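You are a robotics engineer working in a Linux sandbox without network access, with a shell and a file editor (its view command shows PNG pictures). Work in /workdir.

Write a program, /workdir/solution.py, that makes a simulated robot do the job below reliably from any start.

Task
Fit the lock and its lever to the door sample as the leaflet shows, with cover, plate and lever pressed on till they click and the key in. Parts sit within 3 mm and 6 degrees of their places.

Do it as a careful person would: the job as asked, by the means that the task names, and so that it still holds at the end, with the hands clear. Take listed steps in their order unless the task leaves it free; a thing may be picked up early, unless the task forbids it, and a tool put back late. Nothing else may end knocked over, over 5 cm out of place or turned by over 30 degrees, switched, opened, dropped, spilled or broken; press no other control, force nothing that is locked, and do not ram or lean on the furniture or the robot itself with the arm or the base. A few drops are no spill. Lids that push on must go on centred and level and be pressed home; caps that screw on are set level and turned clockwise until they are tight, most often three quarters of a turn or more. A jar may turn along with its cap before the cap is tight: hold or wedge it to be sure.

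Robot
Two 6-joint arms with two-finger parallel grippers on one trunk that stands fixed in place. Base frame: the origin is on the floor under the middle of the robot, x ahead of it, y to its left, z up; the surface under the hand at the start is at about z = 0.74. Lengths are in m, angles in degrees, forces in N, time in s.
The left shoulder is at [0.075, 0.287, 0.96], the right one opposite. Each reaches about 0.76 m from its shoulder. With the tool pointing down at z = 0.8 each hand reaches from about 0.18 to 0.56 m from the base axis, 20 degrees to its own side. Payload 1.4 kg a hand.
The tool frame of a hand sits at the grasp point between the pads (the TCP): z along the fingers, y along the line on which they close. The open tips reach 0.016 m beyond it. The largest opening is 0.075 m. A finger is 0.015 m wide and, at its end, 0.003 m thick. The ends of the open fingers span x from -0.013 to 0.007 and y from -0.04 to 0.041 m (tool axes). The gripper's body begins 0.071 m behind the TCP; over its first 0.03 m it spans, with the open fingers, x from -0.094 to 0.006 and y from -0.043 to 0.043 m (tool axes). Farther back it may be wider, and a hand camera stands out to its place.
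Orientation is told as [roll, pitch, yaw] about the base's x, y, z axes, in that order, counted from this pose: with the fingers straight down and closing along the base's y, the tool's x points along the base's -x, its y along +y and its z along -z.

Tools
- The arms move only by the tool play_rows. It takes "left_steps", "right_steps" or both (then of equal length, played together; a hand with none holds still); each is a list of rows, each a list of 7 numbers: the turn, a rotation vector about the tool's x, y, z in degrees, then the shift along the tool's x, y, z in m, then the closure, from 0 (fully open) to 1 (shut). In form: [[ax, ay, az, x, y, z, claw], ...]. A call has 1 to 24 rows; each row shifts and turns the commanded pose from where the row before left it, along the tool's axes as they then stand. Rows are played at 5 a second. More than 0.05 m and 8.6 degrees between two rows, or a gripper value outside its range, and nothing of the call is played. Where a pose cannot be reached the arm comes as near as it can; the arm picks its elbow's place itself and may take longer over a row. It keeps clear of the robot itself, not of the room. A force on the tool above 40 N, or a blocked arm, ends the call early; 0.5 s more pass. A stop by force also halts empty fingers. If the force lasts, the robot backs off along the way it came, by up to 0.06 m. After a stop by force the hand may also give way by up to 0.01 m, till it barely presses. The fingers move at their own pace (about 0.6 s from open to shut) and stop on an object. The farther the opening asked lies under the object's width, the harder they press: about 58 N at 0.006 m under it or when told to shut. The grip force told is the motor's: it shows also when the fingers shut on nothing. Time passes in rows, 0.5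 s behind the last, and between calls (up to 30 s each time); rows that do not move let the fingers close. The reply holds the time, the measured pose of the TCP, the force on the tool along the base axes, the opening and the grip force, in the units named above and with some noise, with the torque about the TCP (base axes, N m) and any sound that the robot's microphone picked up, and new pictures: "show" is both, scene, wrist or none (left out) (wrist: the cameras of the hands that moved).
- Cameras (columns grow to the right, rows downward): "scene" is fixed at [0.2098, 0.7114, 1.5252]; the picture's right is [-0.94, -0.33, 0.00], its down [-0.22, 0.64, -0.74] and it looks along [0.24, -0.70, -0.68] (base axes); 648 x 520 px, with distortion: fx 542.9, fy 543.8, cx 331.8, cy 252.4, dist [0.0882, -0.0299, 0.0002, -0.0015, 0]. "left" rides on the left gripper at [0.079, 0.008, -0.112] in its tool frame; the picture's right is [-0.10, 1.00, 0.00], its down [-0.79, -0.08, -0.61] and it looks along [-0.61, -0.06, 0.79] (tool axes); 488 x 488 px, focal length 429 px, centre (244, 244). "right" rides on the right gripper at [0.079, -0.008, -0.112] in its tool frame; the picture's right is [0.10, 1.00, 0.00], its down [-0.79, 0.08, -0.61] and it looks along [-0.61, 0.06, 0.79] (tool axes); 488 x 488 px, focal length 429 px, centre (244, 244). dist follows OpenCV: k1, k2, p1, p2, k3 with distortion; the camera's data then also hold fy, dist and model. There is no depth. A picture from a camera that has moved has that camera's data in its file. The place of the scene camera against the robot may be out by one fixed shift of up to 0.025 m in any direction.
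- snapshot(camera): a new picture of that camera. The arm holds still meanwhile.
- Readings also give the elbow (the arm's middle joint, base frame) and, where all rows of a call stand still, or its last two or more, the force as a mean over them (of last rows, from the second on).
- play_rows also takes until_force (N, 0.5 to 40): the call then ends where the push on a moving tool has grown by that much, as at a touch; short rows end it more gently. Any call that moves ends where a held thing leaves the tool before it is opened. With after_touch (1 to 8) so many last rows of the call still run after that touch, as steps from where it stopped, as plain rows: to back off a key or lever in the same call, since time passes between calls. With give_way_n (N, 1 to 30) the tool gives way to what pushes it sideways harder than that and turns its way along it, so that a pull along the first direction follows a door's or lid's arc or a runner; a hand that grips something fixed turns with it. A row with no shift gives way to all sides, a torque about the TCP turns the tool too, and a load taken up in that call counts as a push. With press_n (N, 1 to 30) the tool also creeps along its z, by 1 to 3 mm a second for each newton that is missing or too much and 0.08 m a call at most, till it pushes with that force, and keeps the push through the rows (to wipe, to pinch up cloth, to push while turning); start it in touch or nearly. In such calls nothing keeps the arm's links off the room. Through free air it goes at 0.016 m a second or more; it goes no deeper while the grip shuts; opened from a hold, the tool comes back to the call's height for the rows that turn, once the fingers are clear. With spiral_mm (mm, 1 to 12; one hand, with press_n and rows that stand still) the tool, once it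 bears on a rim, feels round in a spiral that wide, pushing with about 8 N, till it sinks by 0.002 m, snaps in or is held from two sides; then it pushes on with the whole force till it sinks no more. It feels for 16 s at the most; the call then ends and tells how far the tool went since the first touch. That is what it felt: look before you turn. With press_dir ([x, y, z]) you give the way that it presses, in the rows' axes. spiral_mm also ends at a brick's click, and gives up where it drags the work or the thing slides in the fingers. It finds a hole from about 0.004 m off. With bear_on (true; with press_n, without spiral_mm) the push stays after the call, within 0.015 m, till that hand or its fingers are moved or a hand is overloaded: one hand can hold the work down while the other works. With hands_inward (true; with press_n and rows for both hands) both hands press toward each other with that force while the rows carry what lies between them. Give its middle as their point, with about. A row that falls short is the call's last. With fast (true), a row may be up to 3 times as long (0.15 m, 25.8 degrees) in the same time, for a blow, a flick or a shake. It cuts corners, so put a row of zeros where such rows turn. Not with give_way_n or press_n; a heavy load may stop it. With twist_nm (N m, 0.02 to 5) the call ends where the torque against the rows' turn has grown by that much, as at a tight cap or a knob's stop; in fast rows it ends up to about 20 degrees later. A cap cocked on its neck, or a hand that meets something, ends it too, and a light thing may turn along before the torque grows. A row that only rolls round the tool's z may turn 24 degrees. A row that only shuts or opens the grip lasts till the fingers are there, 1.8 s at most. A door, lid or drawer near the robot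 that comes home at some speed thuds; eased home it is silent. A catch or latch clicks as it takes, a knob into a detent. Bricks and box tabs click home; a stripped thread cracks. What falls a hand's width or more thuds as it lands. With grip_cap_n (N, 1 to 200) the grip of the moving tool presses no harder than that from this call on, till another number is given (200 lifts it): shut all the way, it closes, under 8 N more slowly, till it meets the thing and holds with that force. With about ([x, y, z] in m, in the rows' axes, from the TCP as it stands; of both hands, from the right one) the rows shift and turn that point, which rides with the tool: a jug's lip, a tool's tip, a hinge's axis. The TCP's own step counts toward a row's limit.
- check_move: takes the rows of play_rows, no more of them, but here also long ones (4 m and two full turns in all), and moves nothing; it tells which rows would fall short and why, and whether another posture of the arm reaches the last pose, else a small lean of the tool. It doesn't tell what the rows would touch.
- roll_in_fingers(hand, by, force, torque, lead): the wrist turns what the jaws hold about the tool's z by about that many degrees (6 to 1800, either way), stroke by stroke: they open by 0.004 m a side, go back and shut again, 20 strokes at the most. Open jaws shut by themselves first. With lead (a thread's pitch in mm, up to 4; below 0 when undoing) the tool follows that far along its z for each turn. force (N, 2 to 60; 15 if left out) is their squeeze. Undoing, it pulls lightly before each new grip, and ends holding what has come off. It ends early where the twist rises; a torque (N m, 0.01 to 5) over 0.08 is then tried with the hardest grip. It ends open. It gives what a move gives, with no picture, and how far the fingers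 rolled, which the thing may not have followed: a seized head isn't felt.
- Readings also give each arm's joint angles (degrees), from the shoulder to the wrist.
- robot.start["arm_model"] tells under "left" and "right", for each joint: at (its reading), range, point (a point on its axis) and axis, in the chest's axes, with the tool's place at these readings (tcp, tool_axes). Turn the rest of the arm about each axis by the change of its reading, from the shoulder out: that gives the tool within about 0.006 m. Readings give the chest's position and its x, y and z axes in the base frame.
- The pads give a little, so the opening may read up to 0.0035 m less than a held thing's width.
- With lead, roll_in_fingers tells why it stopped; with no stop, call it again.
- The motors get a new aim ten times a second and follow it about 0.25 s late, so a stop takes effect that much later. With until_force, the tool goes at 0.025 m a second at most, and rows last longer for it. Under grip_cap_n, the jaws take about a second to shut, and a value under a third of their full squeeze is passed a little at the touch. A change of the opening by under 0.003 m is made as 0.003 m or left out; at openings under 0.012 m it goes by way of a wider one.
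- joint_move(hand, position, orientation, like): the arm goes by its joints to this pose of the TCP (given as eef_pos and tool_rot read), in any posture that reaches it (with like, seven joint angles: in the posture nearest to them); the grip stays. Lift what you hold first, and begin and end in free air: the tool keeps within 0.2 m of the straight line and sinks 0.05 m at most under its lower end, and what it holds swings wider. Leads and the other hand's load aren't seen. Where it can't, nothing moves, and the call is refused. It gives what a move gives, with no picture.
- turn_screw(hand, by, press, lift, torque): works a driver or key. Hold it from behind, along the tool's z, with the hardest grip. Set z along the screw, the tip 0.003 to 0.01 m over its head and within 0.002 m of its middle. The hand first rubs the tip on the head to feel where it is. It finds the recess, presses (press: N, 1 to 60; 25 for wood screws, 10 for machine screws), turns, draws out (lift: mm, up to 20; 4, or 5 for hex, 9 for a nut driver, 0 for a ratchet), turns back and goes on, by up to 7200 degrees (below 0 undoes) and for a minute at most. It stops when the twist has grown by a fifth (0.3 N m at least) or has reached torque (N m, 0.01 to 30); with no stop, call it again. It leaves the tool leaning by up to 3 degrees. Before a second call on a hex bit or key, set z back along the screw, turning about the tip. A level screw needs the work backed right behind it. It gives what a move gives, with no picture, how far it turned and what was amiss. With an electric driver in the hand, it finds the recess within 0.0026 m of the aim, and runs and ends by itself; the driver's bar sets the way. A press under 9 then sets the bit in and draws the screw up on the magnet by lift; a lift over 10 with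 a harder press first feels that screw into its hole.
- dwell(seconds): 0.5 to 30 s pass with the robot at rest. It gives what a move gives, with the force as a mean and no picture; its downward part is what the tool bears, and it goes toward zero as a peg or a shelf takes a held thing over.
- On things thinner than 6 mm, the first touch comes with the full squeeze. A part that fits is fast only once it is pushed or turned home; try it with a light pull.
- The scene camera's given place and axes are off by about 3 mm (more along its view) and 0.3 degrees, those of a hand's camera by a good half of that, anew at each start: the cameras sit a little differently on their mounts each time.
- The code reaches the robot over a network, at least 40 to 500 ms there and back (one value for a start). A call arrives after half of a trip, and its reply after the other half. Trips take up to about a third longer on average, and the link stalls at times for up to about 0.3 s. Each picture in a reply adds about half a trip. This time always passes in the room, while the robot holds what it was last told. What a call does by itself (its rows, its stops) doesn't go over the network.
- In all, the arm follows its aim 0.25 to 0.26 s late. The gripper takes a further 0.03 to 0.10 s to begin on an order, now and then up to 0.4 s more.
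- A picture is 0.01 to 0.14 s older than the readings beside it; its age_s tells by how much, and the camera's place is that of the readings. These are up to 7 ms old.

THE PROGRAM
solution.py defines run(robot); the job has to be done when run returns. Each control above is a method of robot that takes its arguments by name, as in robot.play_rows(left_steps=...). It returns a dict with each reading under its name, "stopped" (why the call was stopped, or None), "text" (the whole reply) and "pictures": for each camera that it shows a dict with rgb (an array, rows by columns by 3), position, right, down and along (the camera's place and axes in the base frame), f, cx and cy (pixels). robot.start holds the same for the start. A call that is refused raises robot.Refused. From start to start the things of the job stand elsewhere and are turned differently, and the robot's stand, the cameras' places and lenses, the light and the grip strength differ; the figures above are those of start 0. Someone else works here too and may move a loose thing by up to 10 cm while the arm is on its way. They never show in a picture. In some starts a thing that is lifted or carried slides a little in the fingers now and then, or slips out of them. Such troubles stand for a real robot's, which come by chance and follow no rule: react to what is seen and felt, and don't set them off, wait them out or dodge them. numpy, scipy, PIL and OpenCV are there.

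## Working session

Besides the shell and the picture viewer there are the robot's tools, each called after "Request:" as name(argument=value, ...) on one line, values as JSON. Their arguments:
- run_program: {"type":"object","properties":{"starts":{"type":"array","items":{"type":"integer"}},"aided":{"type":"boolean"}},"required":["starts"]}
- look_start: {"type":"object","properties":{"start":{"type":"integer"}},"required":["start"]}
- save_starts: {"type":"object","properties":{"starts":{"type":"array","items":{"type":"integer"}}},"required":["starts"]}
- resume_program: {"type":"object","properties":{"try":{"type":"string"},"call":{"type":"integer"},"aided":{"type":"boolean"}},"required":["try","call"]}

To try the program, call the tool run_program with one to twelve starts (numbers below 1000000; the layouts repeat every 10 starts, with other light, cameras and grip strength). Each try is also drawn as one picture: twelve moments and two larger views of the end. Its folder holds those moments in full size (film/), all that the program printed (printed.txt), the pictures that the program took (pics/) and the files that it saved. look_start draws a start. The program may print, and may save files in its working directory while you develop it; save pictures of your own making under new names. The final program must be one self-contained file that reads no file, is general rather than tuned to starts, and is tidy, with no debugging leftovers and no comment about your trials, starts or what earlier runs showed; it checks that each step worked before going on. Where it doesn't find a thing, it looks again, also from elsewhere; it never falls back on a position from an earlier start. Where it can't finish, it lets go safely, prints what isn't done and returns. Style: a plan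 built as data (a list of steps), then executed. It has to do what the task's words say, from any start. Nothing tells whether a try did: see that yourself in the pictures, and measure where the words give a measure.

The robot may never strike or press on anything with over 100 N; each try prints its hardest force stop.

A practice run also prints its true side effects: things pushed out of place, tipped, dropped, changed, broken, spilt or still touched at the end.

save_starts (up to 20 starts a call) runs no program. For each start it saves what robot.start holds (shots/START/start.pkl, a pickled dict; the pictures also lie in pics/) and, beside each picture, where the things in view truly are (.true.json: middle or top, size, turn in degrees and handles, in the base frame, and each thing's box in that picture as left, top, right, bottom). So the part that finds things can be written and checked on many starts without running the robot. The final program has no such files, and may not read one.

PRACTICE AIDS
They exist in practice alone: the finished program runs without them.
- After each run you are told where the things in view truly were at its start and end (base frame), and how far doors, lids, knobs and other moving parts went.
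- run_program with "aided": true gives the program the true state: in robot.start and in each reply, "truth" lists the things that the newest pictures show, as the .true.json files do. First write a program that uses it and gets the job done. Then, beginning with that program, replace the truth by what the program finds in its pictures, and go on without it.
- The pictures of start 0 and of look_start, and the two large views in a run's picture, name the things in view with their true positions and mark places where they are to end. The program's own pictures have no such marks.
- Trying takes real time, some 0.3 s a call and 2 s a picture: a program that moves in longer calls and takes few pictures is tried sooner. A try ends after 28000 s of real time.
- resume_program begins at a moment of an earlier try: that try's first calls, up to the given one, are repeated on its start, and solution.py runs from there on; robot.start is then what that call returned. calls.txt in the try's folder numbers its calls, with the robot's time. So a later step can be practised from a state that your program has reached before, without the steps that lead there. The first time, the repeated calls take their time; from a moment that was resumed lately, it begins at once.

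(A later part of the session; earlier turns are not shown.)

```bash
cd /workdir && cat src/h_parts.py src/h_search_fallen.py src/i_search.py
```

```text
# ---------------------------------------------------------------- the parts, their seats and their grips

class Grip:
    """A way to hold a part: the tool's pose in the part's frame, before the fingers shut and after."""

    def __init__(self, tool, width, cost, way, tolerance=(1.3, 1.3, 1.2), shut=None):
        self.tool, self.shut = tool, tool if shut is None else shut
        self.width, self.cost, self.way, self.tolerance = width * MM, cost, way, np.array(tolerance) * MM


def grips_from_above(point, width, azimuths, cost=0.0, ahead=2.0, leans=range(-15, 60, 5)):
    """Grips with level closing that bring the fingertips' lowest corner down to a point."""
    found = []
    for azimuth in azimuths:
        for lean in leans:
            axes = downward(azimuth, lean)
            corner = min(((7, 0, 16), (-5, 0, 15)), key=lambda tip: (axes @ tip)[2])
            place = np.add(point, turn(Z, azimuth) @ X * -ahead * np.sign(lean + 5)) - axes @ corner
            found.append(Grip(pose(place * MM, axes), width, cost + 0.12 * abs(lean - 5), -Z))
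    return found


def lock_grips():
    """Grips from the front: one pad under the forend, the other over it with its tip on the case."""
    found = []
    for dip in range(14, 23, 2):
        along, _, up = turn(Y, dip).T
        for y in (-30, -17, -4):
            lower, upper = np.array([-55, y, -9.8]), np.array([-52, y, 9.8])
            tip = lower + along * (13.5 + (upper - lower) @ along)
            width = max((upper - lower) @ up, (7 - tip[2]) / up[2] - 0.5)
            for swing in range(-16, 25, 4):
                for side in (-1, 1):
                    axes = turn(Y, dip) @ turn(Z, swing) @ np.c_[side * Y, side * Z, X]
                    tool = pose((tip + up * width / 2 - axes @ (1, 0, 15.5)) * MM, axes)
                    cost = 0.35 * (dip - 14) ** 2 + 0.1 * abs(swing) + 0.15 * (y + 30)
                    found.append(Grip(tool, width, cost, along, (3, 2.5, 1.0), about((lower + upper) / 2, turn(Y, 13.5 - dip)) @ tool))
    return found


class Part:
    """How a part is taken and fitted. Lengths are given in millimetres, the seat in the door's frame.

    The part is lifted by `lift` to get free and starts `standoff` before its seat. Its `tip` may
    catch at the distances `catches`, and over the last `snap` it has to be pressed. A part with
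    an `entry` pose goes in askew at first.
    """

    def __init__(self, name, seat, grips, lift, standoff, tip=(0, 0, 0), catches=(), snap=0, turns=(0,), twists=True,
                 way=-Z, slack=14, weight=0.3, middle=(0, 0, 0), entry=None):
        self.name, self.grips, self.turns, self.twists = name, grips, turns, twists
        self.seat, self.way, self.weight = pose(np.array(seat) * MM), way, weight
        self.askew, self.entry = entry is not None, np.eye(4) if entry is None else entry
        self.lift, self.standoff, self.snap, self.slack = lift * MM, standoff * MM, snap * MM, slack * MM
        self.tip, self.middle, self.catches = np.array(tip) * MM, np.array(middle) * MM, np.array(catches) * MM


LEADING_CORNER = np.array([24.7, -112.3, 0])
LOCK_DEPTH = 76.6


def parts():
    all_round = range(0, 360, 15)
    return {part.name: part for part in [
        Part("lock", (0, 0, -19.8), lock_grips(), 30, 85, way=X, slack=20, weight=4.4, middle=(-18, -30, 0),
             entry=about(LEADING_CORNER, turn(Z, 3) @ turn(Y, 3))),
        Part("cylinder", (0, -72, 13.3),
             grips_from_above((0, -3, -10.5), 17, (90, 270)) + grips_from_above((0, -8, -10.5), 33, (0, 180), 3)
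             + grips_from_above((0, -1, -10.5), 17, (80, 100, 260, 280), 6),
             15, 60, (0, -6, -68), (54.7, 41.9), weight=2.3, middle=(0, -6, -34)),
        Part("spindle", (0, 0, 37), grips_from_above((0, 0, -18), 8, range(0, 360, 90)),
             32, 60, (0, 0, -92), (55, 42.2), turns=range(0, 360, 90), middle=(0, 0, -46)),
        Part("rose", (0, 0, 7.7), grips_from_above((0, 0, -6), 50, all_round),
             18, 52, (0, 0, -7.8), (38, 10), turns=(0, 180), slack=20),
        Part("cover", (0, 0, 9), grips_from_above((0, 0, -7), 54, all_round),
             12, 43, (0, 0, -5), (30, 7.7), 4, turns=all_round, twists=False, slack=20),
        Part("plate", (0, -80.1, 8.9), grips_from_above((0, 0, -7), 54, all_round),
             12, 21, (0, 8.1, -8.9), (13.3,), 4, slack=20,
             entry=pose(2.5 * MM * Y) @ about((0, 8.1, -8.9), turn(X, -12))),
        Part("lever", (0, 0, 9), grips_from_above((0, 0, 28), 19, (0, 180)),
             32, 35, (0, 0, 0), (28.5,), 8, weight=1.5, middle=(45, 0, 45)),
        Part("key", (0, -72, 43.3),
             grips_from_above((0, 0, -16), 5.7, (90, 270)) + grips_from_above((0, 0, -16), 24.9, (0, 180), 3),
             32, 33, (0, 0, -56), (26,)),
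    ]}


ON_HOLDER = {"spindle": (spindle_shape, (-40, 75, 67), 0), "rose": (rose_shape, (30, 60, 7.7), 0),
             "lever": (lever_shape, (19.7, -60, 0), 2.2), "key": (key_shape, (-40, -60, 30), 0)}


# ---------------------------------------------------------------- parts that have fallen

class Relief:
    """The height of the known things over the table, on a grid."""

    CELL = 0.003

    def __init__(self, things):
        self.corner = np.array([BENCH[0], BENCH[2]])
        xs, ys = np.arange(*BENCH[:2], self.CELL), np.arange(*BENCH[2:], self.CELL)
        self.points = np.stack(np.meshgrid(xs, ys, [0.0], indexing="ij"), -1)[:, :, 0]
        for shape, place in things:
            cloud = carry(place, shape.cloud)
            (i0, j0), (i1, j1) = self.cells(cloud.min(0)), np.add(self.cells(cloud.max(0)), 1)
            patch = self.points[i0:i1, j0:j1]
            for planes in shape.solids:
                slopes = planes[:, :3] @ place[2, :3] + 1e-9
                heights = -(carry(inv(place), patch * (1, 1, 0)) @ planes[:, :3].T + planes[:, 3]) / slopes
                top, bottom = heights[..., slopes > 0].min(-1), heights[..., slopes < 0].max(-1)
                patch[..., 2] = np.maximum(patch[..., 2], np.where(top > bottom, top, 0))
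        self.heights = cv2.erode(self.points[..., 2], np.ones((2, 2)))

    def cells(self, points):
        cells = np.clip(np.round((points[..., :2] - self.corner) / self.CELL), 0, np.subtract(self.points.shape[:2], 1))
        return tuple(np.moveaxis(cells.astype(int), -1, 0))

    def drop(self, points):
        """How far a thing, given by points on it, can sink till it rests; also for many at once."""
        return (points[..., 2] - self.heights[self.cells(points)]).min(-1)


class Sighting:
    """A pose on the table with its covariance, and the fits in the single pictures that bear it out."""

    def __init__(self, place, cov=None, fits=(), afloat=0.0):
        self.place, self.cov, self.fits, self.afloat = place, cov, fits, afloat
        self.merit = sum(fit.count * (fit.quality - 0.4) for fit in fits) - 3000 * max(abs(afloat) - 0.002, 0)

    def clear_views(self, quality):
        return sum(fit.good(quality, 45) for fit in self.fits)


class Hunt:
    """Works out from several pictures how a part lies, whichever way that is.

    Poses are drawn at random, let down on what lies below and judged by the colours that they cover.
    The best ones, and their twins that look nearly the same, are then fitted to the pictures' edges.
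    """

    def __init__(self, eyes, part):
        self.eyes, self.belief, self.part, self.views = eyes, eyes.belief, part, []
        self.shape = part.shape.unshaded()
        self.probes, self.hull = self.shape.core(28), spaced(self.shape.cloud, 70)
        self.tints = part.tint(self.probes / MM) + np.zeros(len(self.probes), int)
        self.relief = Relief([(shape, self.belief.between("table", name)[0]) for name, shape in eyes.shapes.items()])
        self.random = np.random.default_rng(0)

    def add(self, picture):
        table = self.belief.between(picture.camera, "table")[0]
        blockers = self.eyes.blockers(picture, self.part.name)
        free = picture.open_pixels([(shape, place, 0.001) for shape, place, _ in blockers if shape.radius < 0.09])
        free, width = free[..., None].astype(np.float32), min(self.shape.radius * 1000, 60)
        around = cv2.blur(picture.tints * free, (2 * int(width),) * 2) / (cv2.blur(free, (2 * int(width),) * 2)[..., None] + 0.01)
        stains = cv2.GaussianBlur((picture.tints - 0.6 * around - 0.25) * free, (0, 0), 2.5)
        self.views.append((picture, table, blockers, stains))

    def colouring(self, points, tints):
        """How well the pictures show these tints at these points."""
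        total = 0
        for picture, table, _, stains in self.views:
            pixels = picture.pixels(carry(table, points))
            whole = np.clip(pixels + 0.5, 0, picture.size - 1).astype(np.int32)
            total = total + stains[whole[..., 1], whole[..., 0], tints]
        return total

    def let_down(self, places, turns):
        """Lets many poses down onto the relief and gives their scores."""
        places[:, 2] -= self.relief.drop(self.hull @ turns.transpose(0, 2, 1) + places[:, None])
        return self.colouring(self.probes @ turns.transpose(0, 2, 1) + places[:, None], self.tints).mean(1)

    def guesses(self, centre, scatter, count=30000, chains=240):
        """A few unlike poses round a point whose colours agree with the pictures."""
        random, spots = self.random, self.relief.points[::2, ::2].reshape(-1, 3)
        seen = np.max([self.colouring(spots + height * Z, self.tints[0]) for height in (0.004, 0.015, 0.03)], 0)
        odds = np.maximum(seen, 0.01) ** 2 * np.exp(-0.5 * (((spots - centre)[:, :2] / scatter) ** 2).sum(1))
        lying = Rotation.concatenate([Rotation.align_vectors([-Z], [down])[0] for down in self.part.downs])
        tilts = random.normal(size=(count, 3)) * random.choice([0, 0, 0.15, 0.35, 0.9], (count, 1))
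        turns = Rotation.from_rotvec(tilts) * Rotation.from_rotvec(random.uniform(0, 2 * np.pi, (count, 1)) * Z)
        turns = turns * lying[random.integers(len(lying), size=count)]
        anchors = random.choice(self.probes[self.tints == self.tints[0]], count)
        middles = random.choice(spots, count, p=odds / odds.sum()) + turns.apply(self.shape.middle - anchors)
        for size in (0, 1, 0.7, 0.5, 0.3, 0.2):
            if size:
                pick = np.repeat(best, 30)
                jolts = random.normal(size=(len(pick), 6)) * size * (np.arange(len(pick)) % 30 > 0)[:, None]
                turns = Rotation.from_rotvec(jolts[:, 3:] * (0.5, 0.5, 1) * 0.008 / self.shape.radius) * turns[pick]
                middles = middles[pick] + 0.005 * jolts[:, :3]
            places = middles - turns.apply(self.shape.middle)
            scores = self.let_down(places, turns.as_matrix())
            best = np.arange(chains) * 30 + scores.reshape(chains, 30).argmax(1) if size else np.argsort(-scores)[:chains]
        found = []
        for k in sorted(best, key=lambda k: -scores[k]):
            place = pose(places[k], turns[k].as_matrix())
            if len(found) < 8 and all(self.unlike(place, other) > 0.005 for other in found):
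                found.append(place)
        return found

    def unlike(self, first, second):
        """How far two poses of the part are from filling the same room."""
        gaps = np.linalg.norm(carry(first, self.probes)[:, None] - carry(second, self.shape.cloud), axis=2)
        return gaps.min(1).max()

    def examine(self, place, shift_mm):
        """Fits a pose to the edges of all pictures at once, moving its outline by about so many millimetres."""
        slopes = adjoint(pose(self.shape.middle))
        arms = np.linalg.norm((self.shape.high - self.shape.low) * (1 - np.eye(3)), axis=1) / 2
        cov = slopes @ spread(shift_mm, np.degrees(shift_mm * MM / arms)) @ slopes.T
        views = [view for view in self.views if len(view[0].project(self.shape, view[1] @ place, view[2])[0]) > 25]
        if not views:
            return Sighting(place)
        sights = [(picture, table @ place, picture.project(self.shape, table @ place, blockers)) for picture, table, blockers, _ in views]
        place = place @ likely_moves(sights, cov)[0]
        stiffness, near = np.linalg.inv(cov), np.linalg.inv(cov * (1.5 / shift_mm) ** 2)
        for _ in range(2):
            fits = [refine(picture, self.shape, table @ place, table @ place, near, blockers, 5) for picture, table, blockers, _ in views]
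            information, pull = stiffness, 0
            for fit, (_, table, _, _) in zip(fits, views):
                temper = np.linalg.inv(np.eye(6) + fit.information @ spread(1, 0.3)) * fit.quality ** 2
                information = information + temper @ fit.information
                pull = pull + temper @ (fit.pull + fit.information @ six_of(inv(table @ place) @ fit.place))
            place = place @ nudge(np.linalg.solve(information, pull))
        return Sighting(place, np.linalg.inv(information), fits, self.relief.drop(carry(place, self.shape.cloud)))

    def best(self, guesses):
        """The best sighting that comes of some guesses."""
        firsts = sorted((self.examine(place, 4) for place in guesses), key=lambda sighting: -sighting.merit)
        twins = [self.examine(first.place @ twin, 2) for first in firsts[:2] for twin in (np.eye(4), *self.part.twins)]
        self.ranking = sorted(firsts + twins, key=lambda sighting: -sighting.merit)
        return max(firsts + twins, key=lambda sighting: sighting.merit)


# ---------------------------------------------------------------- looking

class Lookout:
    """Takes the cameras to where they see what is wanted."""

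    SURVEY = [(0.33, -35, 0.33, 20), (0.42, -33, 0.26, 24), (0.33, 8, 0.33, 20), (0.2, 10, 0.27, 3), (0.2, -40, 0.27, 3)]
    SPOTS = np.array(list(product(np.arange(0.23, 0.72, 0.08), np.arange(-0.52, 0.53, 0.08), [TABLE + 0.02])))

    def __init__(self, arms):
        self.arms, self.eyes, self.belief = arms, arms.eyes, arms.belief
        self.calibrated = set()
        self.seen = np.zeros(len(self.SPOTS))

    def landmarks(self, picture):
        for name in ("door", "holder"):
            if name in self.eyes.shapes:
                self.eyes.see(picture, name, quality=0.5, count=45)

    def look(self, hand, *names, **options):
        """Takes a picture and fits the landmarks and the named things. Gives the last one's fit."""
        picture = self.arms.picture(hand)
        self.landmarks(picture)
        return [None, *[self.eyes.see(picture, name, **options) for name in names]][-1]

    def confirm(self, hand, name):
        """Looks whether a thing is where it is believed to be. One on the table may have shifted or be turned."""
        picture = self.arms.picture(hand)
        self.landmarks(picture)
        fit = self.eyes.see(picture, name, (spread(0.5, 0.3), spread(2, 1.5)), 0.4)
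        if self.belief.parent[name] == "table" and (not fit or fit.quality < (0.66 if name == "cylinder" else 0.5)):
            x, y = self.belief.local[name][:2, 3]
            if self.spot(picture, name, (x - 0.12, x + 0.12, y - 0.12, y + 0.12), fit.quality + 0.05 if fit else 0):
                return
        if not fit:
            raise Missing("the %s is not where it was" % name)

    def calibrate(self, picture):
        """Ties an arm's errors to the door sample by a first sight of it."""
        self.eyes.see_fingers(picture)
        fits = self.eyes.candidates(picture, "door", (0.4, 0.72, -0.2, 0.2))
        if not fits or not self.eyes.convincing("door", fits[0]):
            return
        if "door" in self.eyes.shapes:
            self.belief.learn(picture.camera, "door", fits[0].place, fits[0].information, fits[0].pull)
        else:
            self.eyes.settle(picture, "door", fits[0])
            self.eyes.add("stand", stand_shape(), "door", np.eye(4), spread(0, 0))
        self.calibrated.add(picture.hand)

    def spot(self, picture, name, area=BENCH, quality=0.0):
        """Searches a picture for a thing that rests on the table and enters it if it is there."""
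        if name == "cover" and "holder" not in self.eyes.shapes:
            return False
        blockers = [(shape, place, 0.008) for shape, place, _ in self.eyes.blockers(picture, name)]
        fits = [fit for fit in self.eyes.candidates(picture, name, area) if self.eyes.convincing(name, fit)
                and fit.quality > quality and (name != "cover" or picture.unblocked(fit.place[None, :3, 3], blockers)[0])]
        note(picture, name, fits[0] if fits else Fit(np.eye(4)), -1)
        if not fits:
            return False
        self.eyes.settle(picture, name, fits[0])
        if name == "lock":
            self.eyes.add("rest", rest_shape(), "table", self.belief.local[name], spread(0, 0))
        if name == "holder":
            for key, (shape, place, droop) in ON_HOLDER.items():
                if self.belief.parent.get(key, "holder") == "holder":
                    self.eyes.add(key, shape(), "holder", pose(np.array(place) * MM, turn(Y, droop)), spread(0.6, 1.5))
        return True

    def scan(self, hand, view, names, area=BENCH):
        """Takes a picture from a viewpoint and searches it for those of the things that are not yet found."""
        view = self.arms.within_reach(hand, view)
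        if not self.arms.admits(hand, view):
            return
        self.arms.park(HANDS[hand == "left"])
        self.arms.travel(hand, view)
        picture = self.arms.picture(hand)
        if hand in self.calibrated:
            self.landmarks(picture)
        else:
            self.calibrate(picture)
        self.seen += self.sights(hand, view, self.SPOTS)
        for name in names if hand in self.calibrated else ():
            if name not in self.eyes.shapes:
                self.spot(picture, name, area)
            elif name != "holder":
                self.eyes.see(picture, name, quality=0.55, count=self.eyes.kinds[name].least[1])

    def round_views(self):
        """Yields views of the whole bench: fixed ones, then such of the spots seen least, and all that once more."""
        for attempt in range(2):
            yield from ((hand, self.arms.polar(hand, *view)) for hand in HANDS[::-1] for view in self.SURVEY)
            for _ in range(14):
                least = np.argmin(self.seen + 0.5 * np.linalg.norm(self.SPOTS[:, :2] - (0.4, 0), axis=1))
                self.seen[least] += 0.3
                yield from islice(self.viewpoints(self.SPOTS[least], 0.06), attempt, attempt + 1)

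    def survey(self, names):
        """Looks round with both hands till all these things are found."""
        for hand, view in self.round_views():
            self.scan(hand, view, names)
            if len(self.calibrated) == 2 and all(name in self.eyes.shapes for name in names):
                return
        missing = [name for name in ("door", *names) if name not in self.eyes.shapes]
        if missing or len(self.calibrated) < 2:
            raise Setback("could not find the " + ", ".join(missing or ["door"]))

    def sights(self, hand, tool, points):
        """How well the hand's camera would see each of these points from a pose of the tool."""
        mount = self.belief.local[hand + " camera"]
        seen, eye = carry(inv(tool @ mount), points), (tool @ mount)[:3, 3]
        free = (np.abs(seen[:, :2]).max(1) < 0.48 * seen[:, 2]) & (seen[:, 2] > 0.1)
        free &= ~finger_shape(Arms.OPEN).hides(carry(inv(tool), points), mount[:3, 3], 0.006)
        for shape, place in self.arms.obstacles(hand):
            free &= ~shape.hides(carry(inv(place), points), carry(inv(place), eye))
        return free * np.minimum(0.3 / np.linalg.norm(seen, axis=1), 1) ** 3

    def viewpoints(self, target, scatter):
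        """Yields hands and poses from which the cameras see the region round a point, from ever other sides."""
        views = []
        for hand in HANDS:
            mount = self.belief.local[hand + " camera"]
            bearing = np.degrees(np.arctan2(*(target - self.arms.chains[hand].base)[1::-1]))
            for swing, lean, distance in product(range(-60, 61, 30), range(-15, 46, 15), (0.25, 0.32, 0.42)):
                axes = downward(bearing + swing, lean)
                tool = pose(target - axes @ carry(mount, distance * unit((0, -0.2, 1))), axes)
                if self.arms.margin(hand, tool) > 5 and tool[2, 3] > TABLE + 0.125:
                    views.append((hand, tool, unit((tool @ mount)[:3, 3] - target)))
        points = target + np.random.default_rng(0).normal(size=(60, 3)) * (scatter, scatter, 0)
        sights = np.array([self.sights(hand, tool, points) for hand, tool, _ in views]).reshape(-1, len(points))
        unseen, fresh = np.ones(len(points)), np.array([side[2] for _, _, side in views])
        while (sights @ unseen * fresh).any():
            best = np.argmax(sights @ unseen * fresh)
            hand, tool, side = views[best]
            fresh[best] = 0
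            if self.arms.admits(hand, tool, 0.025):
                unseen *= 1 - 0.5 * sights[best]
                fresh *= [1 - 0.8 * max(side @ view[2], 0) ** 8 for view in views]
                yield hand, tool

    def find_again(self, name):
        """Searches for a thing round where it was, from the viewpoints that show most, and then everywhere."""
        x, y = self.belief.between("table", name)[0][:2, 3]
        for key in [name] + [key for key in ON_HOLDER if self.belief.parent[key] == name]:
            self.eyes.shapes.pop(key, None)
        steps = np.arange(-0.1, 0.11, 0.025)
        points = carry(self.belief.place("table"), [(x + dx, y + dy, 0.02) for dx in steps for dy in steps])
        views = [(hand, self.arms.polar(hand, *view)) for hand in HANDS for view in self.SURVEY]
        sights = [self.sights(*view, points) for view in views]
        unseen = np.ones(len(points))
        for _ in range(6):
            best = int(np.argmax(np.dot(sights, unseen)))
            unseen *= 1 - 0.8 * sights[best]
            sights[best] = 0 * unseen
            self.scan(*views[best], [name], (x - 0.16, x + 0.16, y - 0.16, y + 0.16))
            if name in self.eyes.shapes:
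                return
        self.survey([name])
```

```bash
cd /workdir && cat src/j_plan.py src/z_main.py; cat head.txt
```

```text
# ---------------------------------------------------------------- choosing hands and grips

class Choice:
    """A hand, a grip and the pose that the part is to be brought to."""

    def __init__(self, cost, hand, grip, goal):
        self.cost, self.hand, self.grip, self.goal = cost, hand, grip, goal


class Planner:
    STANDS = ("holder", "rest")
    FITTED = ("door", "rose", "cover", "plate", "cylinder")

    def __init__(self, arms):
        self.arms, self.eyes, self.belief = arms, arms.eyes, arms.belief

    def pick_poses(self, hand, part, grip, place):
        """The tool's poses for taking a part that stands at a place: coming near, holding, lifted."""
        tool = place @ grip.tool
        near = self.arms.within_reach(hand, shifted(tool, -0.032 * place[:3, :3] @ grip.way))
        return [near, tool, shifted(tool, (part.lift + 0.008) * Z)]

    def seat_poses(self, part, grip, seat):
        """The tool's poses for fitting a part: before its seat and in it."""
        door = self.belief.place("door")
        return [door @ shifted(seat, -part.standoff * part.way) @ part.entry @ grip.shut,
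                door @ shifted(seat, -0.03 * part.way[0] * part.way) @ grip.shut]

    def strain(self, hand, poses):
        """A cost for nearing the joints' limits, without bound beyond them."""
        margin = min(self.arms.margin(hand, tool) for tool in poses)
        return np.inf if margin < 3 else 30 / margin

    def bodies(self, hand, part, grip, tool):
        """The gripper, the forearm and the part at a pose of the tool."""
        load = self.eyes.shapes[part.name], inv(grip.tool)
        return self.arms.bodies(hand, self.arms.chains[hand].joints(tool), grip.width + part.slack, load)

    def crowding(self, hand, part, grip, poses, support, without=()):
        """A cost for coming near other things, without bound at a touch. The fingertips may near the support."""
        arms = self.arms
        support = [name for name in support if self.belief.parent.get(name) in ("table", "door") and name != part.name
                   and (name in ("door", *self.STANDS) or self.belief.parent[name] == "door")]
        obstacles = arms.obstacles(hand, (part.name, *support, *without))
        supports = [(self.eyes.shapes[name], self.belief.place(name)) for name in support if name in self.eyes.shapes]
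        loose = [(self.eyes.shapes[name], self.belief.place(name)) for name in self.loose() if name not in (part.name, *without)]
        opening = round((grip.width + part.slack) / 0.002) * 0.002
        least = 0.015
        for tool in poses:
            gripper, forearm, load = self.bodies(hand, part, grip, tool)
            least = arms.room([(hand_shape(opening, False), tool), forearm], supports, limit=least - 0.002) + 0.002
            least = arms.room([gripper, forearm], obstacles, False, least)
            least = arms.room([load], loose, False, least)
            if least < 0.004:
                return np.inf
        return 0.05 / least

    def loose(self):
        """The small parts that stand on the table."""
        return [name for name in ("cylinder", "plate", "cover") if name in self.eyes.shapes and self.belief.parent[name] == "table"]

    def choose(self, part, place, without=()):
        """The best way to bring a part from a place straight to its seat, or None."""
        options = []
        for hand in HANDS:
            for grip in part.grips:
                cost = grip.cost + self.strain(hand, [place @ grip.tool])
                if cost < np.inf:
                    cost = grip.cost + self.strain(hand, self.pick_poses(hand, part, grip, place))
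                for spin in part.turns if cost < np.inf else ():
                    seat = part.seat @ flat(0, 0, 0, spin)
                    options.append(Choice(cost + self.strain(hand, self.seat_poses(part, grip, seat)), hand, grip, seat))
        best = Choice(np.inf, None, None, None)
        for option in sorted(options, key=lambda option: option.cost):
            if option.cost + 6.5 >= best.cost:
                break
            hand, grip = option.hand, option.grip
            option.cost += self.crowding(hand, part, grip, self.pick_poses(hand, part, grip, place), self.STANDS, without)
            if option.cost < best.cost:
                option.cost += self.crowding(hand, part, grip, self.seat_poses(part, grip, option.goal), self.FITTED, without)
            best = min(best, option, key=lambda choice: choice.cost)
        return best if best.hand else None

    def swept(self, part, choice):
        """The shapes of arm and part at the poses that a choice leads through."""
        hand, grip = choice.hand, choice.grip
        poses = self.pick_poses(hand, part, grip, self.belief.place(part.name)) + self.seat_poses(part, grip, choice.goal)
        return [body for tool in poses for body in self.bodies(hand, part, grip, tool)]

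    def best_grips(self, part, poses_of, support, most=16):
        """The cheapest hands and grips that manage the poses which a function gives for each."""
        ranked = sorted(((grip.cost + self.strain(hand, poses_of(hand, grip)), hand, grip) for hand in HANDS
                         for grip in part.grips), key=lambda entry: entry[0])
        found = []
        for cost, hand, grip in ranked:
            if cost < np.inf and sum(entry[1] == hand for entry in found) < most:
                cost += self.crowding(hand, part, grip, poses_of(hand, grip), support)
                if cost < np.inf:
                    found.append((cost, hand, grip))
        return found

    def detour(self, part, avoid=()):
        """The best way to stand a part on a free spot of the table from which it can be fitted, or None."""
        place, table = self.belief.place(part.name), self.belief.place("table")
        firsts = self.best_grips(part, lambda hand, grip: self.pick_poses(hand, part, grip, place), self.STANDS)
        seconds = self.best_grips(part, lambda hand, grip: self.seat_poses(part, grip, part.seat), self.FITTED, 4)
        shape, resting = self.eyes.shapes[part.name], self.eyes.kinds[part.name].resting
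        obstacles = self.arms.obstacles(None, [part.name]) + list(avoid)
        options = []
        for x in np.arange(0.28, 0.47, 0.045):
            for y in np.arange(-0.3, 0.31, 0.06):
                room = self.arms.room([(shape, table @ flat(x, y, 0, 0) @ resting)], obstacles, False, 0.07)
                for yaw in range(0, 360, 20) if room > 0.035 and firsts and seconds else ():
                    goal = flat(x, y, 0, yaw) @ resting
                    first, second = (min(((cost + self.strain(hand, [table @ goal @ grip.tool]), hand, grip)
                                          for cost, hand, grip in group), key=lambda entry: entry[0]) for group in (firsts, seconds))
                    cost = first[0] + second[0] + 0.2 / room + 5 * apart(table @ goal, place)[0]
                    options.append(Choice(cost, *first[1:], goal))
        found = []
        for option in sorted(options, key=lambda option: option.cost)[:60]:
            if len(found) < 5 and all(apart(option.goal, other.goal)[0] > 0.01 for other in found):
                poses = self.pick_poses(option.hand, part, option.grip, table @ option.goal)
                option.cost += self.strain(option.hand, poses) + self.crowding(option.hand, part, option.grip, poses, ())
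                onward = option.cost < np.inf and self.choose(part, table @ option.goal)
                if onward:
                    option.cost += onward.cost
                    found.append(option)
        return min(found, key=lambda option: option.cost, default=None)


# ---------------------------------------------------------------- the plan

PLAN = [
    ("survey", "holder", "lock", "cylinder", "plate", "cover"),
    ("fit", "lock"),
    ("fit", "cylinder"),
    ("fit", "spindle"),
    ("fit", "rose"),
    ("fit", "cover"),
    ("fit", "plate"),
    ("fit", "lever"),
    ("fit", "key"),
    ("withdraw",),
]


def run(robot):
    fitter = Fitter(robot)
    for number, (action, *things) in enumerate(PLAN):
        try:
            getattr(fitter, action)(*things)
        except (Setback, robot.Refused) as trouble:
            print("Stopped: %s." % trouble)
            print("Not done: %s." % "; ".join(" ".join(step) for step in PLAN[number:]))
            fitter.give_up(robot.Refused)
            return
    print("The lock and its lever are fitted and the key is in.")
"""Fits a mortise lock, its cylinder, spindle, rose, cover, keyhole plate, lever and key to a door sample.

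The things are found by drawing their shapes onto the hand cameras' pictures. A Kalman filter keeps
their poses together with the arms' errors. The steps of the job are listed in PLAN at the end.
"""
```

```bash
cd /workdir && cat src/k_job.py
```

```text
# ---------------------------------------------------------------- the job

class Fitter:
    ATTEMPTS = 7

    def __init__(self, robot):
        self.eyes = Eyes(robot.start)
        self.arms = Arms(robot, self.eyes)
        self.lookout = Lookout(self.arms)
        self.planner = Planner(self.arms)
        self.belief = self.eyes.belief
        self.parts = parts()

    def survey(self, *names):
        self.withdraw()
        self.lookout.survey(names)

    def withdraw(self):
        for hand in HANDS:
            self.arms.park(hand)

    def give_up(self, refused):
        for hand in HANDS:
            try:
                self.arms.park(hand)
            except (Setback, refused):
                print("The %s hand could not be drawn back." % hand)

    def fit(self, name):
        """Fetches a part and fits it. What has gone missing is searched for, and the step is begun again."""
        part = self.parts[name]
        for attempt in range(self.ATTEMPTS):
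            try:
                choice = self.make_way(part)
                self.take(part, choice)
                mark("held " + name, choice)
                self.put_in(part, choice)
                return
            except Moved as trouble:
                note("MOVED", trouble)
                continue
            except Missing as trouble:
                note("MISSING", trouble)
                self.recover()
        raise Setback("the %s could not be fetched" % name)

    def put_in(self, part, choice):
        if part.name == "lock":
            self.slide_lock_in(choice.hand)
            self.let_go(part, choice, "door")
            self.push_lock_home(choice.hand, choice.grip)
        else:
            self.fit_from_above(part, choice.hand, choice.goal)
            self.let_go(part, choice, "door")
            self.check_seat(part, choice)

    def recover(self):
        hand, name = self.busy
        self.arms.claw[hand] = 0.0
        self.arms.rise(hand, 0.03)
        name = "holder" if self.belief.parent[name] == "holder" else name
        if name not in self.eyes.kinds:
            raise Setback("the %s is lost" % name)
        self.lookout.find_again(name)

    def make_way(self, part):
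        """Gives a way to fit a part. If need be, things in its way or the part itself are stood elsewhere first."""
        planner = self.planner
        for _ in range(4):
            place = self.belief.place(part.name)
            others = [name for name in planner.loose() if name != part.name]
            choice, unhindered = planner.choose(part, place), planner.choose(part, place, others)
            if choice and choice.cost < unhindered.cost + 12:
                return choice
            avoid = planner.swept(part, unhindered) if unhindered else []
            if unhindered:
                name = min(others, key=lambda key: self.arms.room(avoid, [(self.eyes.shapes[key], self.belief.place(key))], False))
            else:
                name = part.name
            detour = name in planner.loose() and planner.detour(self.parts[name], avoid)
            if choice and not detour:
                return choice
            if not detour:
                break
            self.take(self.parts[name], detour)
            self.set_down(self.parts[name], detour)
        raise Setback("no hand can bring the %s to its place" % part.name)

    # -- taking and letting go

    def settle(self, hand, aim, tolerance, point=0 * Z, tries=8):
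        """Corrects the tool's pose till one of its points is within a tolerance along each of its axes."""
        for _ in range(tries):
            off = inv(aim) @ self.belief.place(hand)
            note("  settle", (carry(off, point) - point) / MM, np.degrees(rotvec(off)))
            if (np.abs(carry(off, point) - point) < tolerance).all() and np.abs(rotvec(off)).max() < np.radians(1.2):
                return True
            self.arms.glide(hand, aim, 0.006)
        return False

    def in_fingers(self, hand, shift_mm, turn_degrees):
        """The doubt about a held thing's pose after it may have slid between the pads."""
        slopes = adjoint(inv(self.belief.local[self.arms.held[hand]]) @ pose(0.008 * Z))
        return slopes @ spread(np.array([1, 0.2, 1]) * shift_mm, np.array([0.3, 1, 0.3]) * turn_degrees) @ slopes.T

    def look_at_load(self, hand):
        """Looks how a thing sits in the fingers."""
        doubts = spread(0.5, 0.3), self.in_fingers(hand, 2.5, 3), self.in_fingers(hand, 6, 10)
        self.lookout.look(hand, self.arms.held[hand], doubts=doubts)

    def take(self, part, choice):
        arms, belief, name, hand, grip = self.arms, self.belief, part.name, choice.hand, choice.grip
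        note("TAKE", name, hand, choice.cost, grip.tool[:3, 2] * 10, grip.width)

        def aim(back=0.0, far=0.0):
            tool = belief.place(name) @ shifted(grip.tool, -back * grip.way) @ pose(-far * Z)
            return arms.within_reach(hand, tool, 10 if back else 0)

        def watch():
            self.lookout.confirm(hand, name)
            distance, angle = apart(planned, belief.place(name))
            if distance > 0.02 or angle > 12:
                raise Moved("the %s has moved" % name)
        self.busy, planned = (hand, name), belief.place(name)
        arms.park(HANDS[hand == "left"])
        far = [(back, far) for back, far in ((0.04, 0.06), (0.05, 0.035), (0.065, 0)) if arms.admits(hand, aim(back, far))]
        for view in far[:1] + [(0.028, 0)]:
            if not far or view is not far[0]:
                arms.claw[hand] = max(0, 1 - (grip.width + part.slack) / arms.OPEN)
            arms.travel(hand, aim(*view))
            watch()
        arms.glide(hand, aim(0.016), 0.006)
        arms.glide(hand, aim(0.005), 0.006)
        self.settle(hand, aim(), 1.5 * grip.tolerance)
        watch()
        self.settle(hand, aim(), grip.tolerance)
        arms.idle_bias[hand] = arms.bias[hand]
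        off = six_of(inv(grip.tool) @ belief.between(name, hand)[0]) * (1, 0, 1, 1, 1, 1)
        width = arms.fingers(hand, 0)[hand + "_gripper_width"]
        note("closed", width / MM, grip.width / MM)
        if not max(grip.width - 0.006, 0.4 * grip.width) < width < grip.width + 0.004:
            arms.fingers(hand, grip.width + part.slack)
            raise Missing("the fingers did not close on the %s" % name)
        stood_in_holder = belief.parent[name] == "holder"
        belief.put(name, hand, inv(grip.shut @ nudge(off)), spread(0.5, 0.8))
        self.eyes.shapes[name] = self.eyes.shapes[name].unshaded()
        middle = carry(belief.local[name], part.middle)
        arms.held[hand], arms.width[hand], arms.weight[hand] = name, width, (part.weight, middle)
        if stood_in_holder:
            self.pull_out(part, hand)
        else:
            arms.glide(hand, shifted(belief.place(hand), (part.lift + 0.008) * arms.up()), 0.006)
            arms.weigh(hand, middle)
        belief.loosen(name, self.in_fingers(hand, 1.8, 2.5))
        self.look_at_load(hand)
        note("in hand", six_of(inv(grip.tool) @ belief.between(name, hand)[0]))

    def pull_out(self, part, hand):
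        """Draws a part upright out of the holder, rocking it a little. If the holder comes along, it goes back."""
        arms, belief = self.arms, self.belief
        held, weight = belief.local[part.name], arms.weight[hand]
        place = belief.between("holder", part.name)[0]
        upright = belief.place("holder") @ flat(*place[:3, 3], yaw_of(place))
        for tilt in (0 * Z, -Y, Y, X, -X):
            heights = np.r_[0, 0, np.linspace(0, part.lift + 0.008, 12), part.lift + 0.008]
            rocking = [0.7 * np.array([np.cos(2 * k), np.sin(2 * k), 0]) * (2 < k < 11) + tilt for k in range(len(heights))]
            arms.trace(hand, [upright @ pose(height * Z) @ about(part.tip / MM, rot(np.radians(lean))) @ inv(held)
                              for height, lean in zip(heights, rocking)])
            excess = arms.weigh(hand, weight[1]) - part.weight
            note("excess", excess)
            if excess < 1 or excess < 2.2 and self.eyes.see(arms.picture(hand), "holder"):
                return
            arms.glide(hand, upright @ inv(held), 0.004, free=False)
            arms.weight[hand] = weight
            arms.glide(hand, upright @ inv(held), rows=4, free=False)
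        raise Setback("the %s sticks in the holder" % part.name)

    def let_go(self, part, choice, parent):
        """Eases the arm, opens the fingers and draws them back."""
        arms, belief, hand = self.arms, self.belief, choice.hand
        arms.release(hand, parent)
        arms.glide(hand, belief.place(hand), rows=4, free=False)
        arms.fingers(hand, choice.grip.width + part.slack)
        way = belief.place(part.name)[:3, :3] @ choice.grip.way
        arms.reach(hand, arms.within_reach(hand, shifted(belief.place(hand), -0.032 * way)), 0.006)

    def set_down(self, part, choice):
        arms, belief, hand, name = self.arms, self.belief, choice.hand, part.name

        def aim(height):
            return belief.place("table") @ shifted(choice.goal, height * Z) @ inv(belief.local[name])
        arms.travel(hand, aim(0.02))
        self.look_at_load(hand)
        self.settle(hand, aim(0.008), 0.002)
        arms.glide(hand, aim(-0.002), 0.002, force=-(2 + part.weight) * Z, point=carry(belief.local[name], part.tip))
        self.let_go(part, choice, "table")
        place = belief.local[name]
        belief.put(name, "table", flat(*place[:2, 3], 0, yaw_of(place)) @ self.eyes.kinds[name].resting, spread((3, 3, 0.4), (0.1, 0.1, 3)))
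        self.lookout.confirm(hand, name)

    # -- the lock

    def lock_tool(self, hand, depth, inset=0.0, rise=0.0, yaw=0.0, pitch=0.0):
        """The tool's pose that puts the lock's leading corner so many millimetres into the mortise."""
        place = shifted(self.parts["lock"].seat, np.array([depth - LOCK_DEPTH, inset, rise]) * MM)
        askew = about(LEADING_CORNER, turn(Z, yaw) @ turn(Y, pitch))
        return self.belief.place("door") @ place @ askew @ inv(self.belief.local["lock"])

    def lock_corner(self):
        """Depth, inset and rise of the lock's leading corner in millimetres."""
        off = inv(self.parts["lock"].seat) @ self.belief.between("door", "lock")[0]
        corner = carry(off, LEADING_CORNER * MM) / MM - LEADING_CORNER + LOCK_DEPTH * X
        note("  corner", corner, np.degrees(rotvec(off)))
        return corner

    def catch_mortise(self, hand, offset):
        """Sets the lock's leading corner on the door's edge and slides it up or down till it drops in."""
        arms = self.arms
        corner = carry(self.belief.local["lock"], LEADING_CORNER * MM)
        arms.glide(hand, self.lock_tool(hand, 1.5, 5, offset, 3, 3), 0.003, free=False)
        depth, _, rise = self.lock_corner()
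        way, strength = -np.sign(rise - offset), 0.0
        for _ in range(12):
            force = np.array([2, 0, way * strength])
            arms.glide(hand, self.lock_tool(hand, depth + 1, 5, offset, 3, 3), force=force, point=corner)
            depth, _, rise = self.lock_corner()
            if depth > 3.5:
                return True
            way, strength = (-way, 0.3) if way * (rise - offset) > 1.5 else (way, strength + 0.4)
        return False

    def slide_lock_in(self, hand):
        """Leads the lock into the mortise, corner first, as far as the fingers can follow."""
        arms = self.arms
        corner, rear = carry(self.belief.local["lock"], np.array([LEADING_CORNER, (24.7, -30, 0)]) * MM)
        arms.travel(hand, self.lock_tool(hand, -12, 5, 25, 3, 3))
        for offset in (0, 0, -1.5, 1.5, 0, -3, 3):
            for back in (-12, -8):
                self.belief.loosen("lock", spread(0.3, 0.5))
                self.look_at_load(hand)
                arms.glide(hand, self.lock_tool(hand, back, 5, offset, 3, 3), 0.006)
            if not self.catch_mortise(hand, offset):
                continue
            depth = min(self.lock_corner()[0], 6)
            arms.glide(hand, self.lock_tool(hand, depth, -1, 0, 3, 1), rows=4, force=np.array([1.5, -1.5, 0]), point=corner)
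            arms.glide(hand, self.lock_tool(hand, 14, -1, 0, 1.5), 0.002, force=np.array([2, -1, 0]), point=corner)
            for push in np.arange(2, 7, 0.5):
                depth = self.lock_corner()[0]
                if depth > 48:
                    return
                arms.glide(hand, self.lock_tool(hand, min(depth + 15, 50)), 0.003, force=push * X, point=rear)
            arms.glide(hand, self.lock_tool(hand, -8), 0.004, force=-X, point=rear)
        raise Setback("the lock does not go into the mortise")

    def push_lock_home(self, hand, grip):
        """Pushes the forend into its recess with the shut fingers."""
        arms, belief, seat = self.arms, self.belief, self.parts["lock"].seat
        tip = np.array([1, 0, 16]) * MM

        def aim(out, y):
            place = carry(seat, np.array([-55 - out, y, 0]) * MM) - grip.tool[:3, :3] @ tip
            return belief.place("door") @ pose(place, grip.tool[:3, :3])
        arms.fingers(hand, 0.002)
        for y in (-30, -45, -12, -30):
            belief.loosen("lock", spread((2, 0.5, 0.5), 0.3))
            self.lookout.look(hand, "lock")
            out = LOCK_DEPTH - self.lock_corner()[0]
            self.settle(hand, aim(out + 6, y), 0.002)
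            arms.glide(hand, aim(out - 2, y), 0.004, free=False)
            arms.glide(hand, aim(0, y), 0.003, force=2.5 * X, point=tip)
            note("  tip", (inv(aim(0, y)) @ belief.place(hand))[:3, 3] / MM)
            arms.glide(hand, aim(0, y), rows=5, force=9 * X, point=tip)
            arms.glide(hand, belief.place(hand), rows=4, force=X, point=tip)
            short = (aim(0, y) - belief.place(hand))[0, 3]
            note("  short", short / MM)
            arms.glide(hand, aim(30, y), 0.006)
            belief.put("lock", "door", shifted(seat, -max(short, 0) * X), spread((2, 0.5, 0.4), 0.2))
            self.lookout.look(hand, "lock")
            if short < 0.002 and self.lock_corner()[0] > LOCK_DEPTH - 3.5:
                belief.put("lock", "door", seat, spread(0.3, 0.1))
                return
        raise Setback("the lock does not go home")

    # -- the parts that go in from above

    def over_seat(self, part, seat, height, twist=0.0):
        """The tool's pose that holds a part at a height over its seat."""
        place = shifted(seat, height * Z) @ about(part.tip / MM, turn(Z, twist))
        return self.belief.place("door") @ place @ inv(self.belief.local[part.name])

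    def off_seat(self, part, seat):
        """How far the part's tip is from its place, along the door's axes."""
        place = self.belief.between("door", part.name)[0]
        off = carry(place, part.tip) - carry(seat, part.tip)
        note("  off", off / MM, np.degrees(rotvec(place @ inv(seat))))
        return off

    def hover(self, part, hand, seat):
        """Brings a part just over where it goes in, by sight."""
        for height in (part.standoff + 0.004, part.standoff, part.catches[0] + 0.004):
            self.look_at_load(hand)
            aim = self.over_seat(part, seat @ part.entry, height)
            self.settle(hand, aim, 0.0015, carry(self.belief.local[part.name], part.tip), 3)

    def hook_on(self, part, hand, seat):
        """Sets a tilted part on, draws its low end against what it goes over, and levels it."""
        tip, height = carry(self.belief.local[part.name], part.tip), part.catches[0] - 0.0015
        for entry, force in ((part.entry, (0, 0, -1.2)), (part.entry, (0, -2.9, -1.5)), (np.eye(4), (0, -2, -2))):
            self.arms.glide(hand, self.over_seat(part, seat @ entry, height - 0.001), 0.003, 4, force=np.array(force), point=tip)
            height = self.off_seat(part, seat)[2]
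        return height < part.catches[0] - 0.0025

    def feel_in(self, part, hand, seat):
        """Lowers a part with a light push. Where it catches, it is nudged and twisted about till it sinks."""
        arms = self.arms
        tip = carry(self.belief.local[part.name], part.tip)
        if not part.askew:
            arms.glide(hand, self.over_seat(part, seat, part.catches[0] - 0.0025), 0.002, free=False)
        elif not self.hook_on(part, hand, seat):
            return False
        lowest, stalls, strength = part.catches[0], 0, 0.0
        while stalls < 14:
            *aside, height = self.off_seat(part, seat)
            if np.hypot(*aside) > 0.007 or height < -0.006:
                return False
            if height < part.snap + 0.0015:
                return True
            if height < lowest - 0.002:
                lowest, stalls, strength = height, 0, 0.0
                goal = max([height - 0.015, -0.002] + [catch - 0.002 for catch in part.catches if catch < height - 0.001])
                arms.glide(hand, self.over_seat(part, seat, goal), 0.003, 3, force=-0.6 * Z, point=tip)
                continue
            stalls += 1
            strength = np.clip(strength + (0.35 if np.hypot(*aside) < 0.002 else -0.2), 0, 2.5)
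            nudge_way = unit(np.array([np.cos(2.4 * stalls), np.sin(2.4 * stalls)]) - np.divide(aside, 0.0012))
            twist = part.twists * min(0.4 * (stalls - 1), 3.5) * np.sin(1.9 * stalls)
            force = np.r_[strength * nudge_way, -1.3 - 0.1 * stalls]
            arms.glide(hand, self.over_seat(part, seat, height - 0.001, twist), 0.003, 4, force=force, point=tip)
        return False

    def press(self, part, hand, seat):
        """Bears on a held part. One that has to click gets ever harder shoves till it does."""
        arms, point, clicks = self.arms, self.belief.local[part.name][:3, 3], self.arms.clicks
        for force in (12, 16, 20, 24, 28, 32, 35) if part.snap else (0,):
            aim = self.over_seat(part, seat, self.off_seat(part, seat)[2] - 0.001)
            arms.glide(hand, aim, rows=4, force=-(8 if part.snap else 3) * arms.up(), point=point)
            if force:
                arms.shove(hand, (8 - force) * arms.up())
                note("  shove", force)
            if arms.clicks > clicks:
                return True
        return not part.snap

    def fit_from_above(self, part, hand, seat):
        arms = self.arms
        arms.travel(hand, self.over_seat(part, seat @ part.entry, part.standoff + 0.012))
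        for aside in ((0, 0), (0, 0), (-1.2, 0), (1.2, 0), (0, 1.2), (0, -1.2)):
            clicks, aim = arms.clicks, shifted(seat, np.r_[aside, 0] * MM)
            self.hover(part, hand, aim)
            if self.feel_in(part, hand, aim) and (part.snap and arms.clicks > clicks or self.press(part, hand, seat)):
                return
            note("AGAIN")
            arms.glide(hand, self.belief.place(hand), rows=4, free=False)
            rise = part.standoff + 0.008 - self.off_seat(part, seat)[2]
            arms.glide(hand, shifted(self.belief.place(hand), rise * arms.up()), 0.004, free=False)
            arms.glide(hand, self.over_seat(part, seat @ part.entry, part.standoff + 0.008), 0.004)
            self.belief.loosen(part.name, self.in_fingers(hand, 1.5, 2))
        raise Setback("the %s does not go in" % part.name)

    def check_seat(self, part, choice):
        """Looks whether a part that was let go sits in its place."""
        self.belief.put(part.name, "door", choice.goal, spread((0.4, 0.4, 1.5), (0.5, 0.5, 2)))
        seen = self.lookout.look(choice.hand, part.name, doubts=(spread(0.5, 0.3), spread((0.5, 0.5, 5), 1)))
        if not seen or self.off_seat(part, choice.goal)[2] > 0.003:
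            raise Setback("the %s does not sit in its place" % part.name)


def mark(*what):
    pass
```

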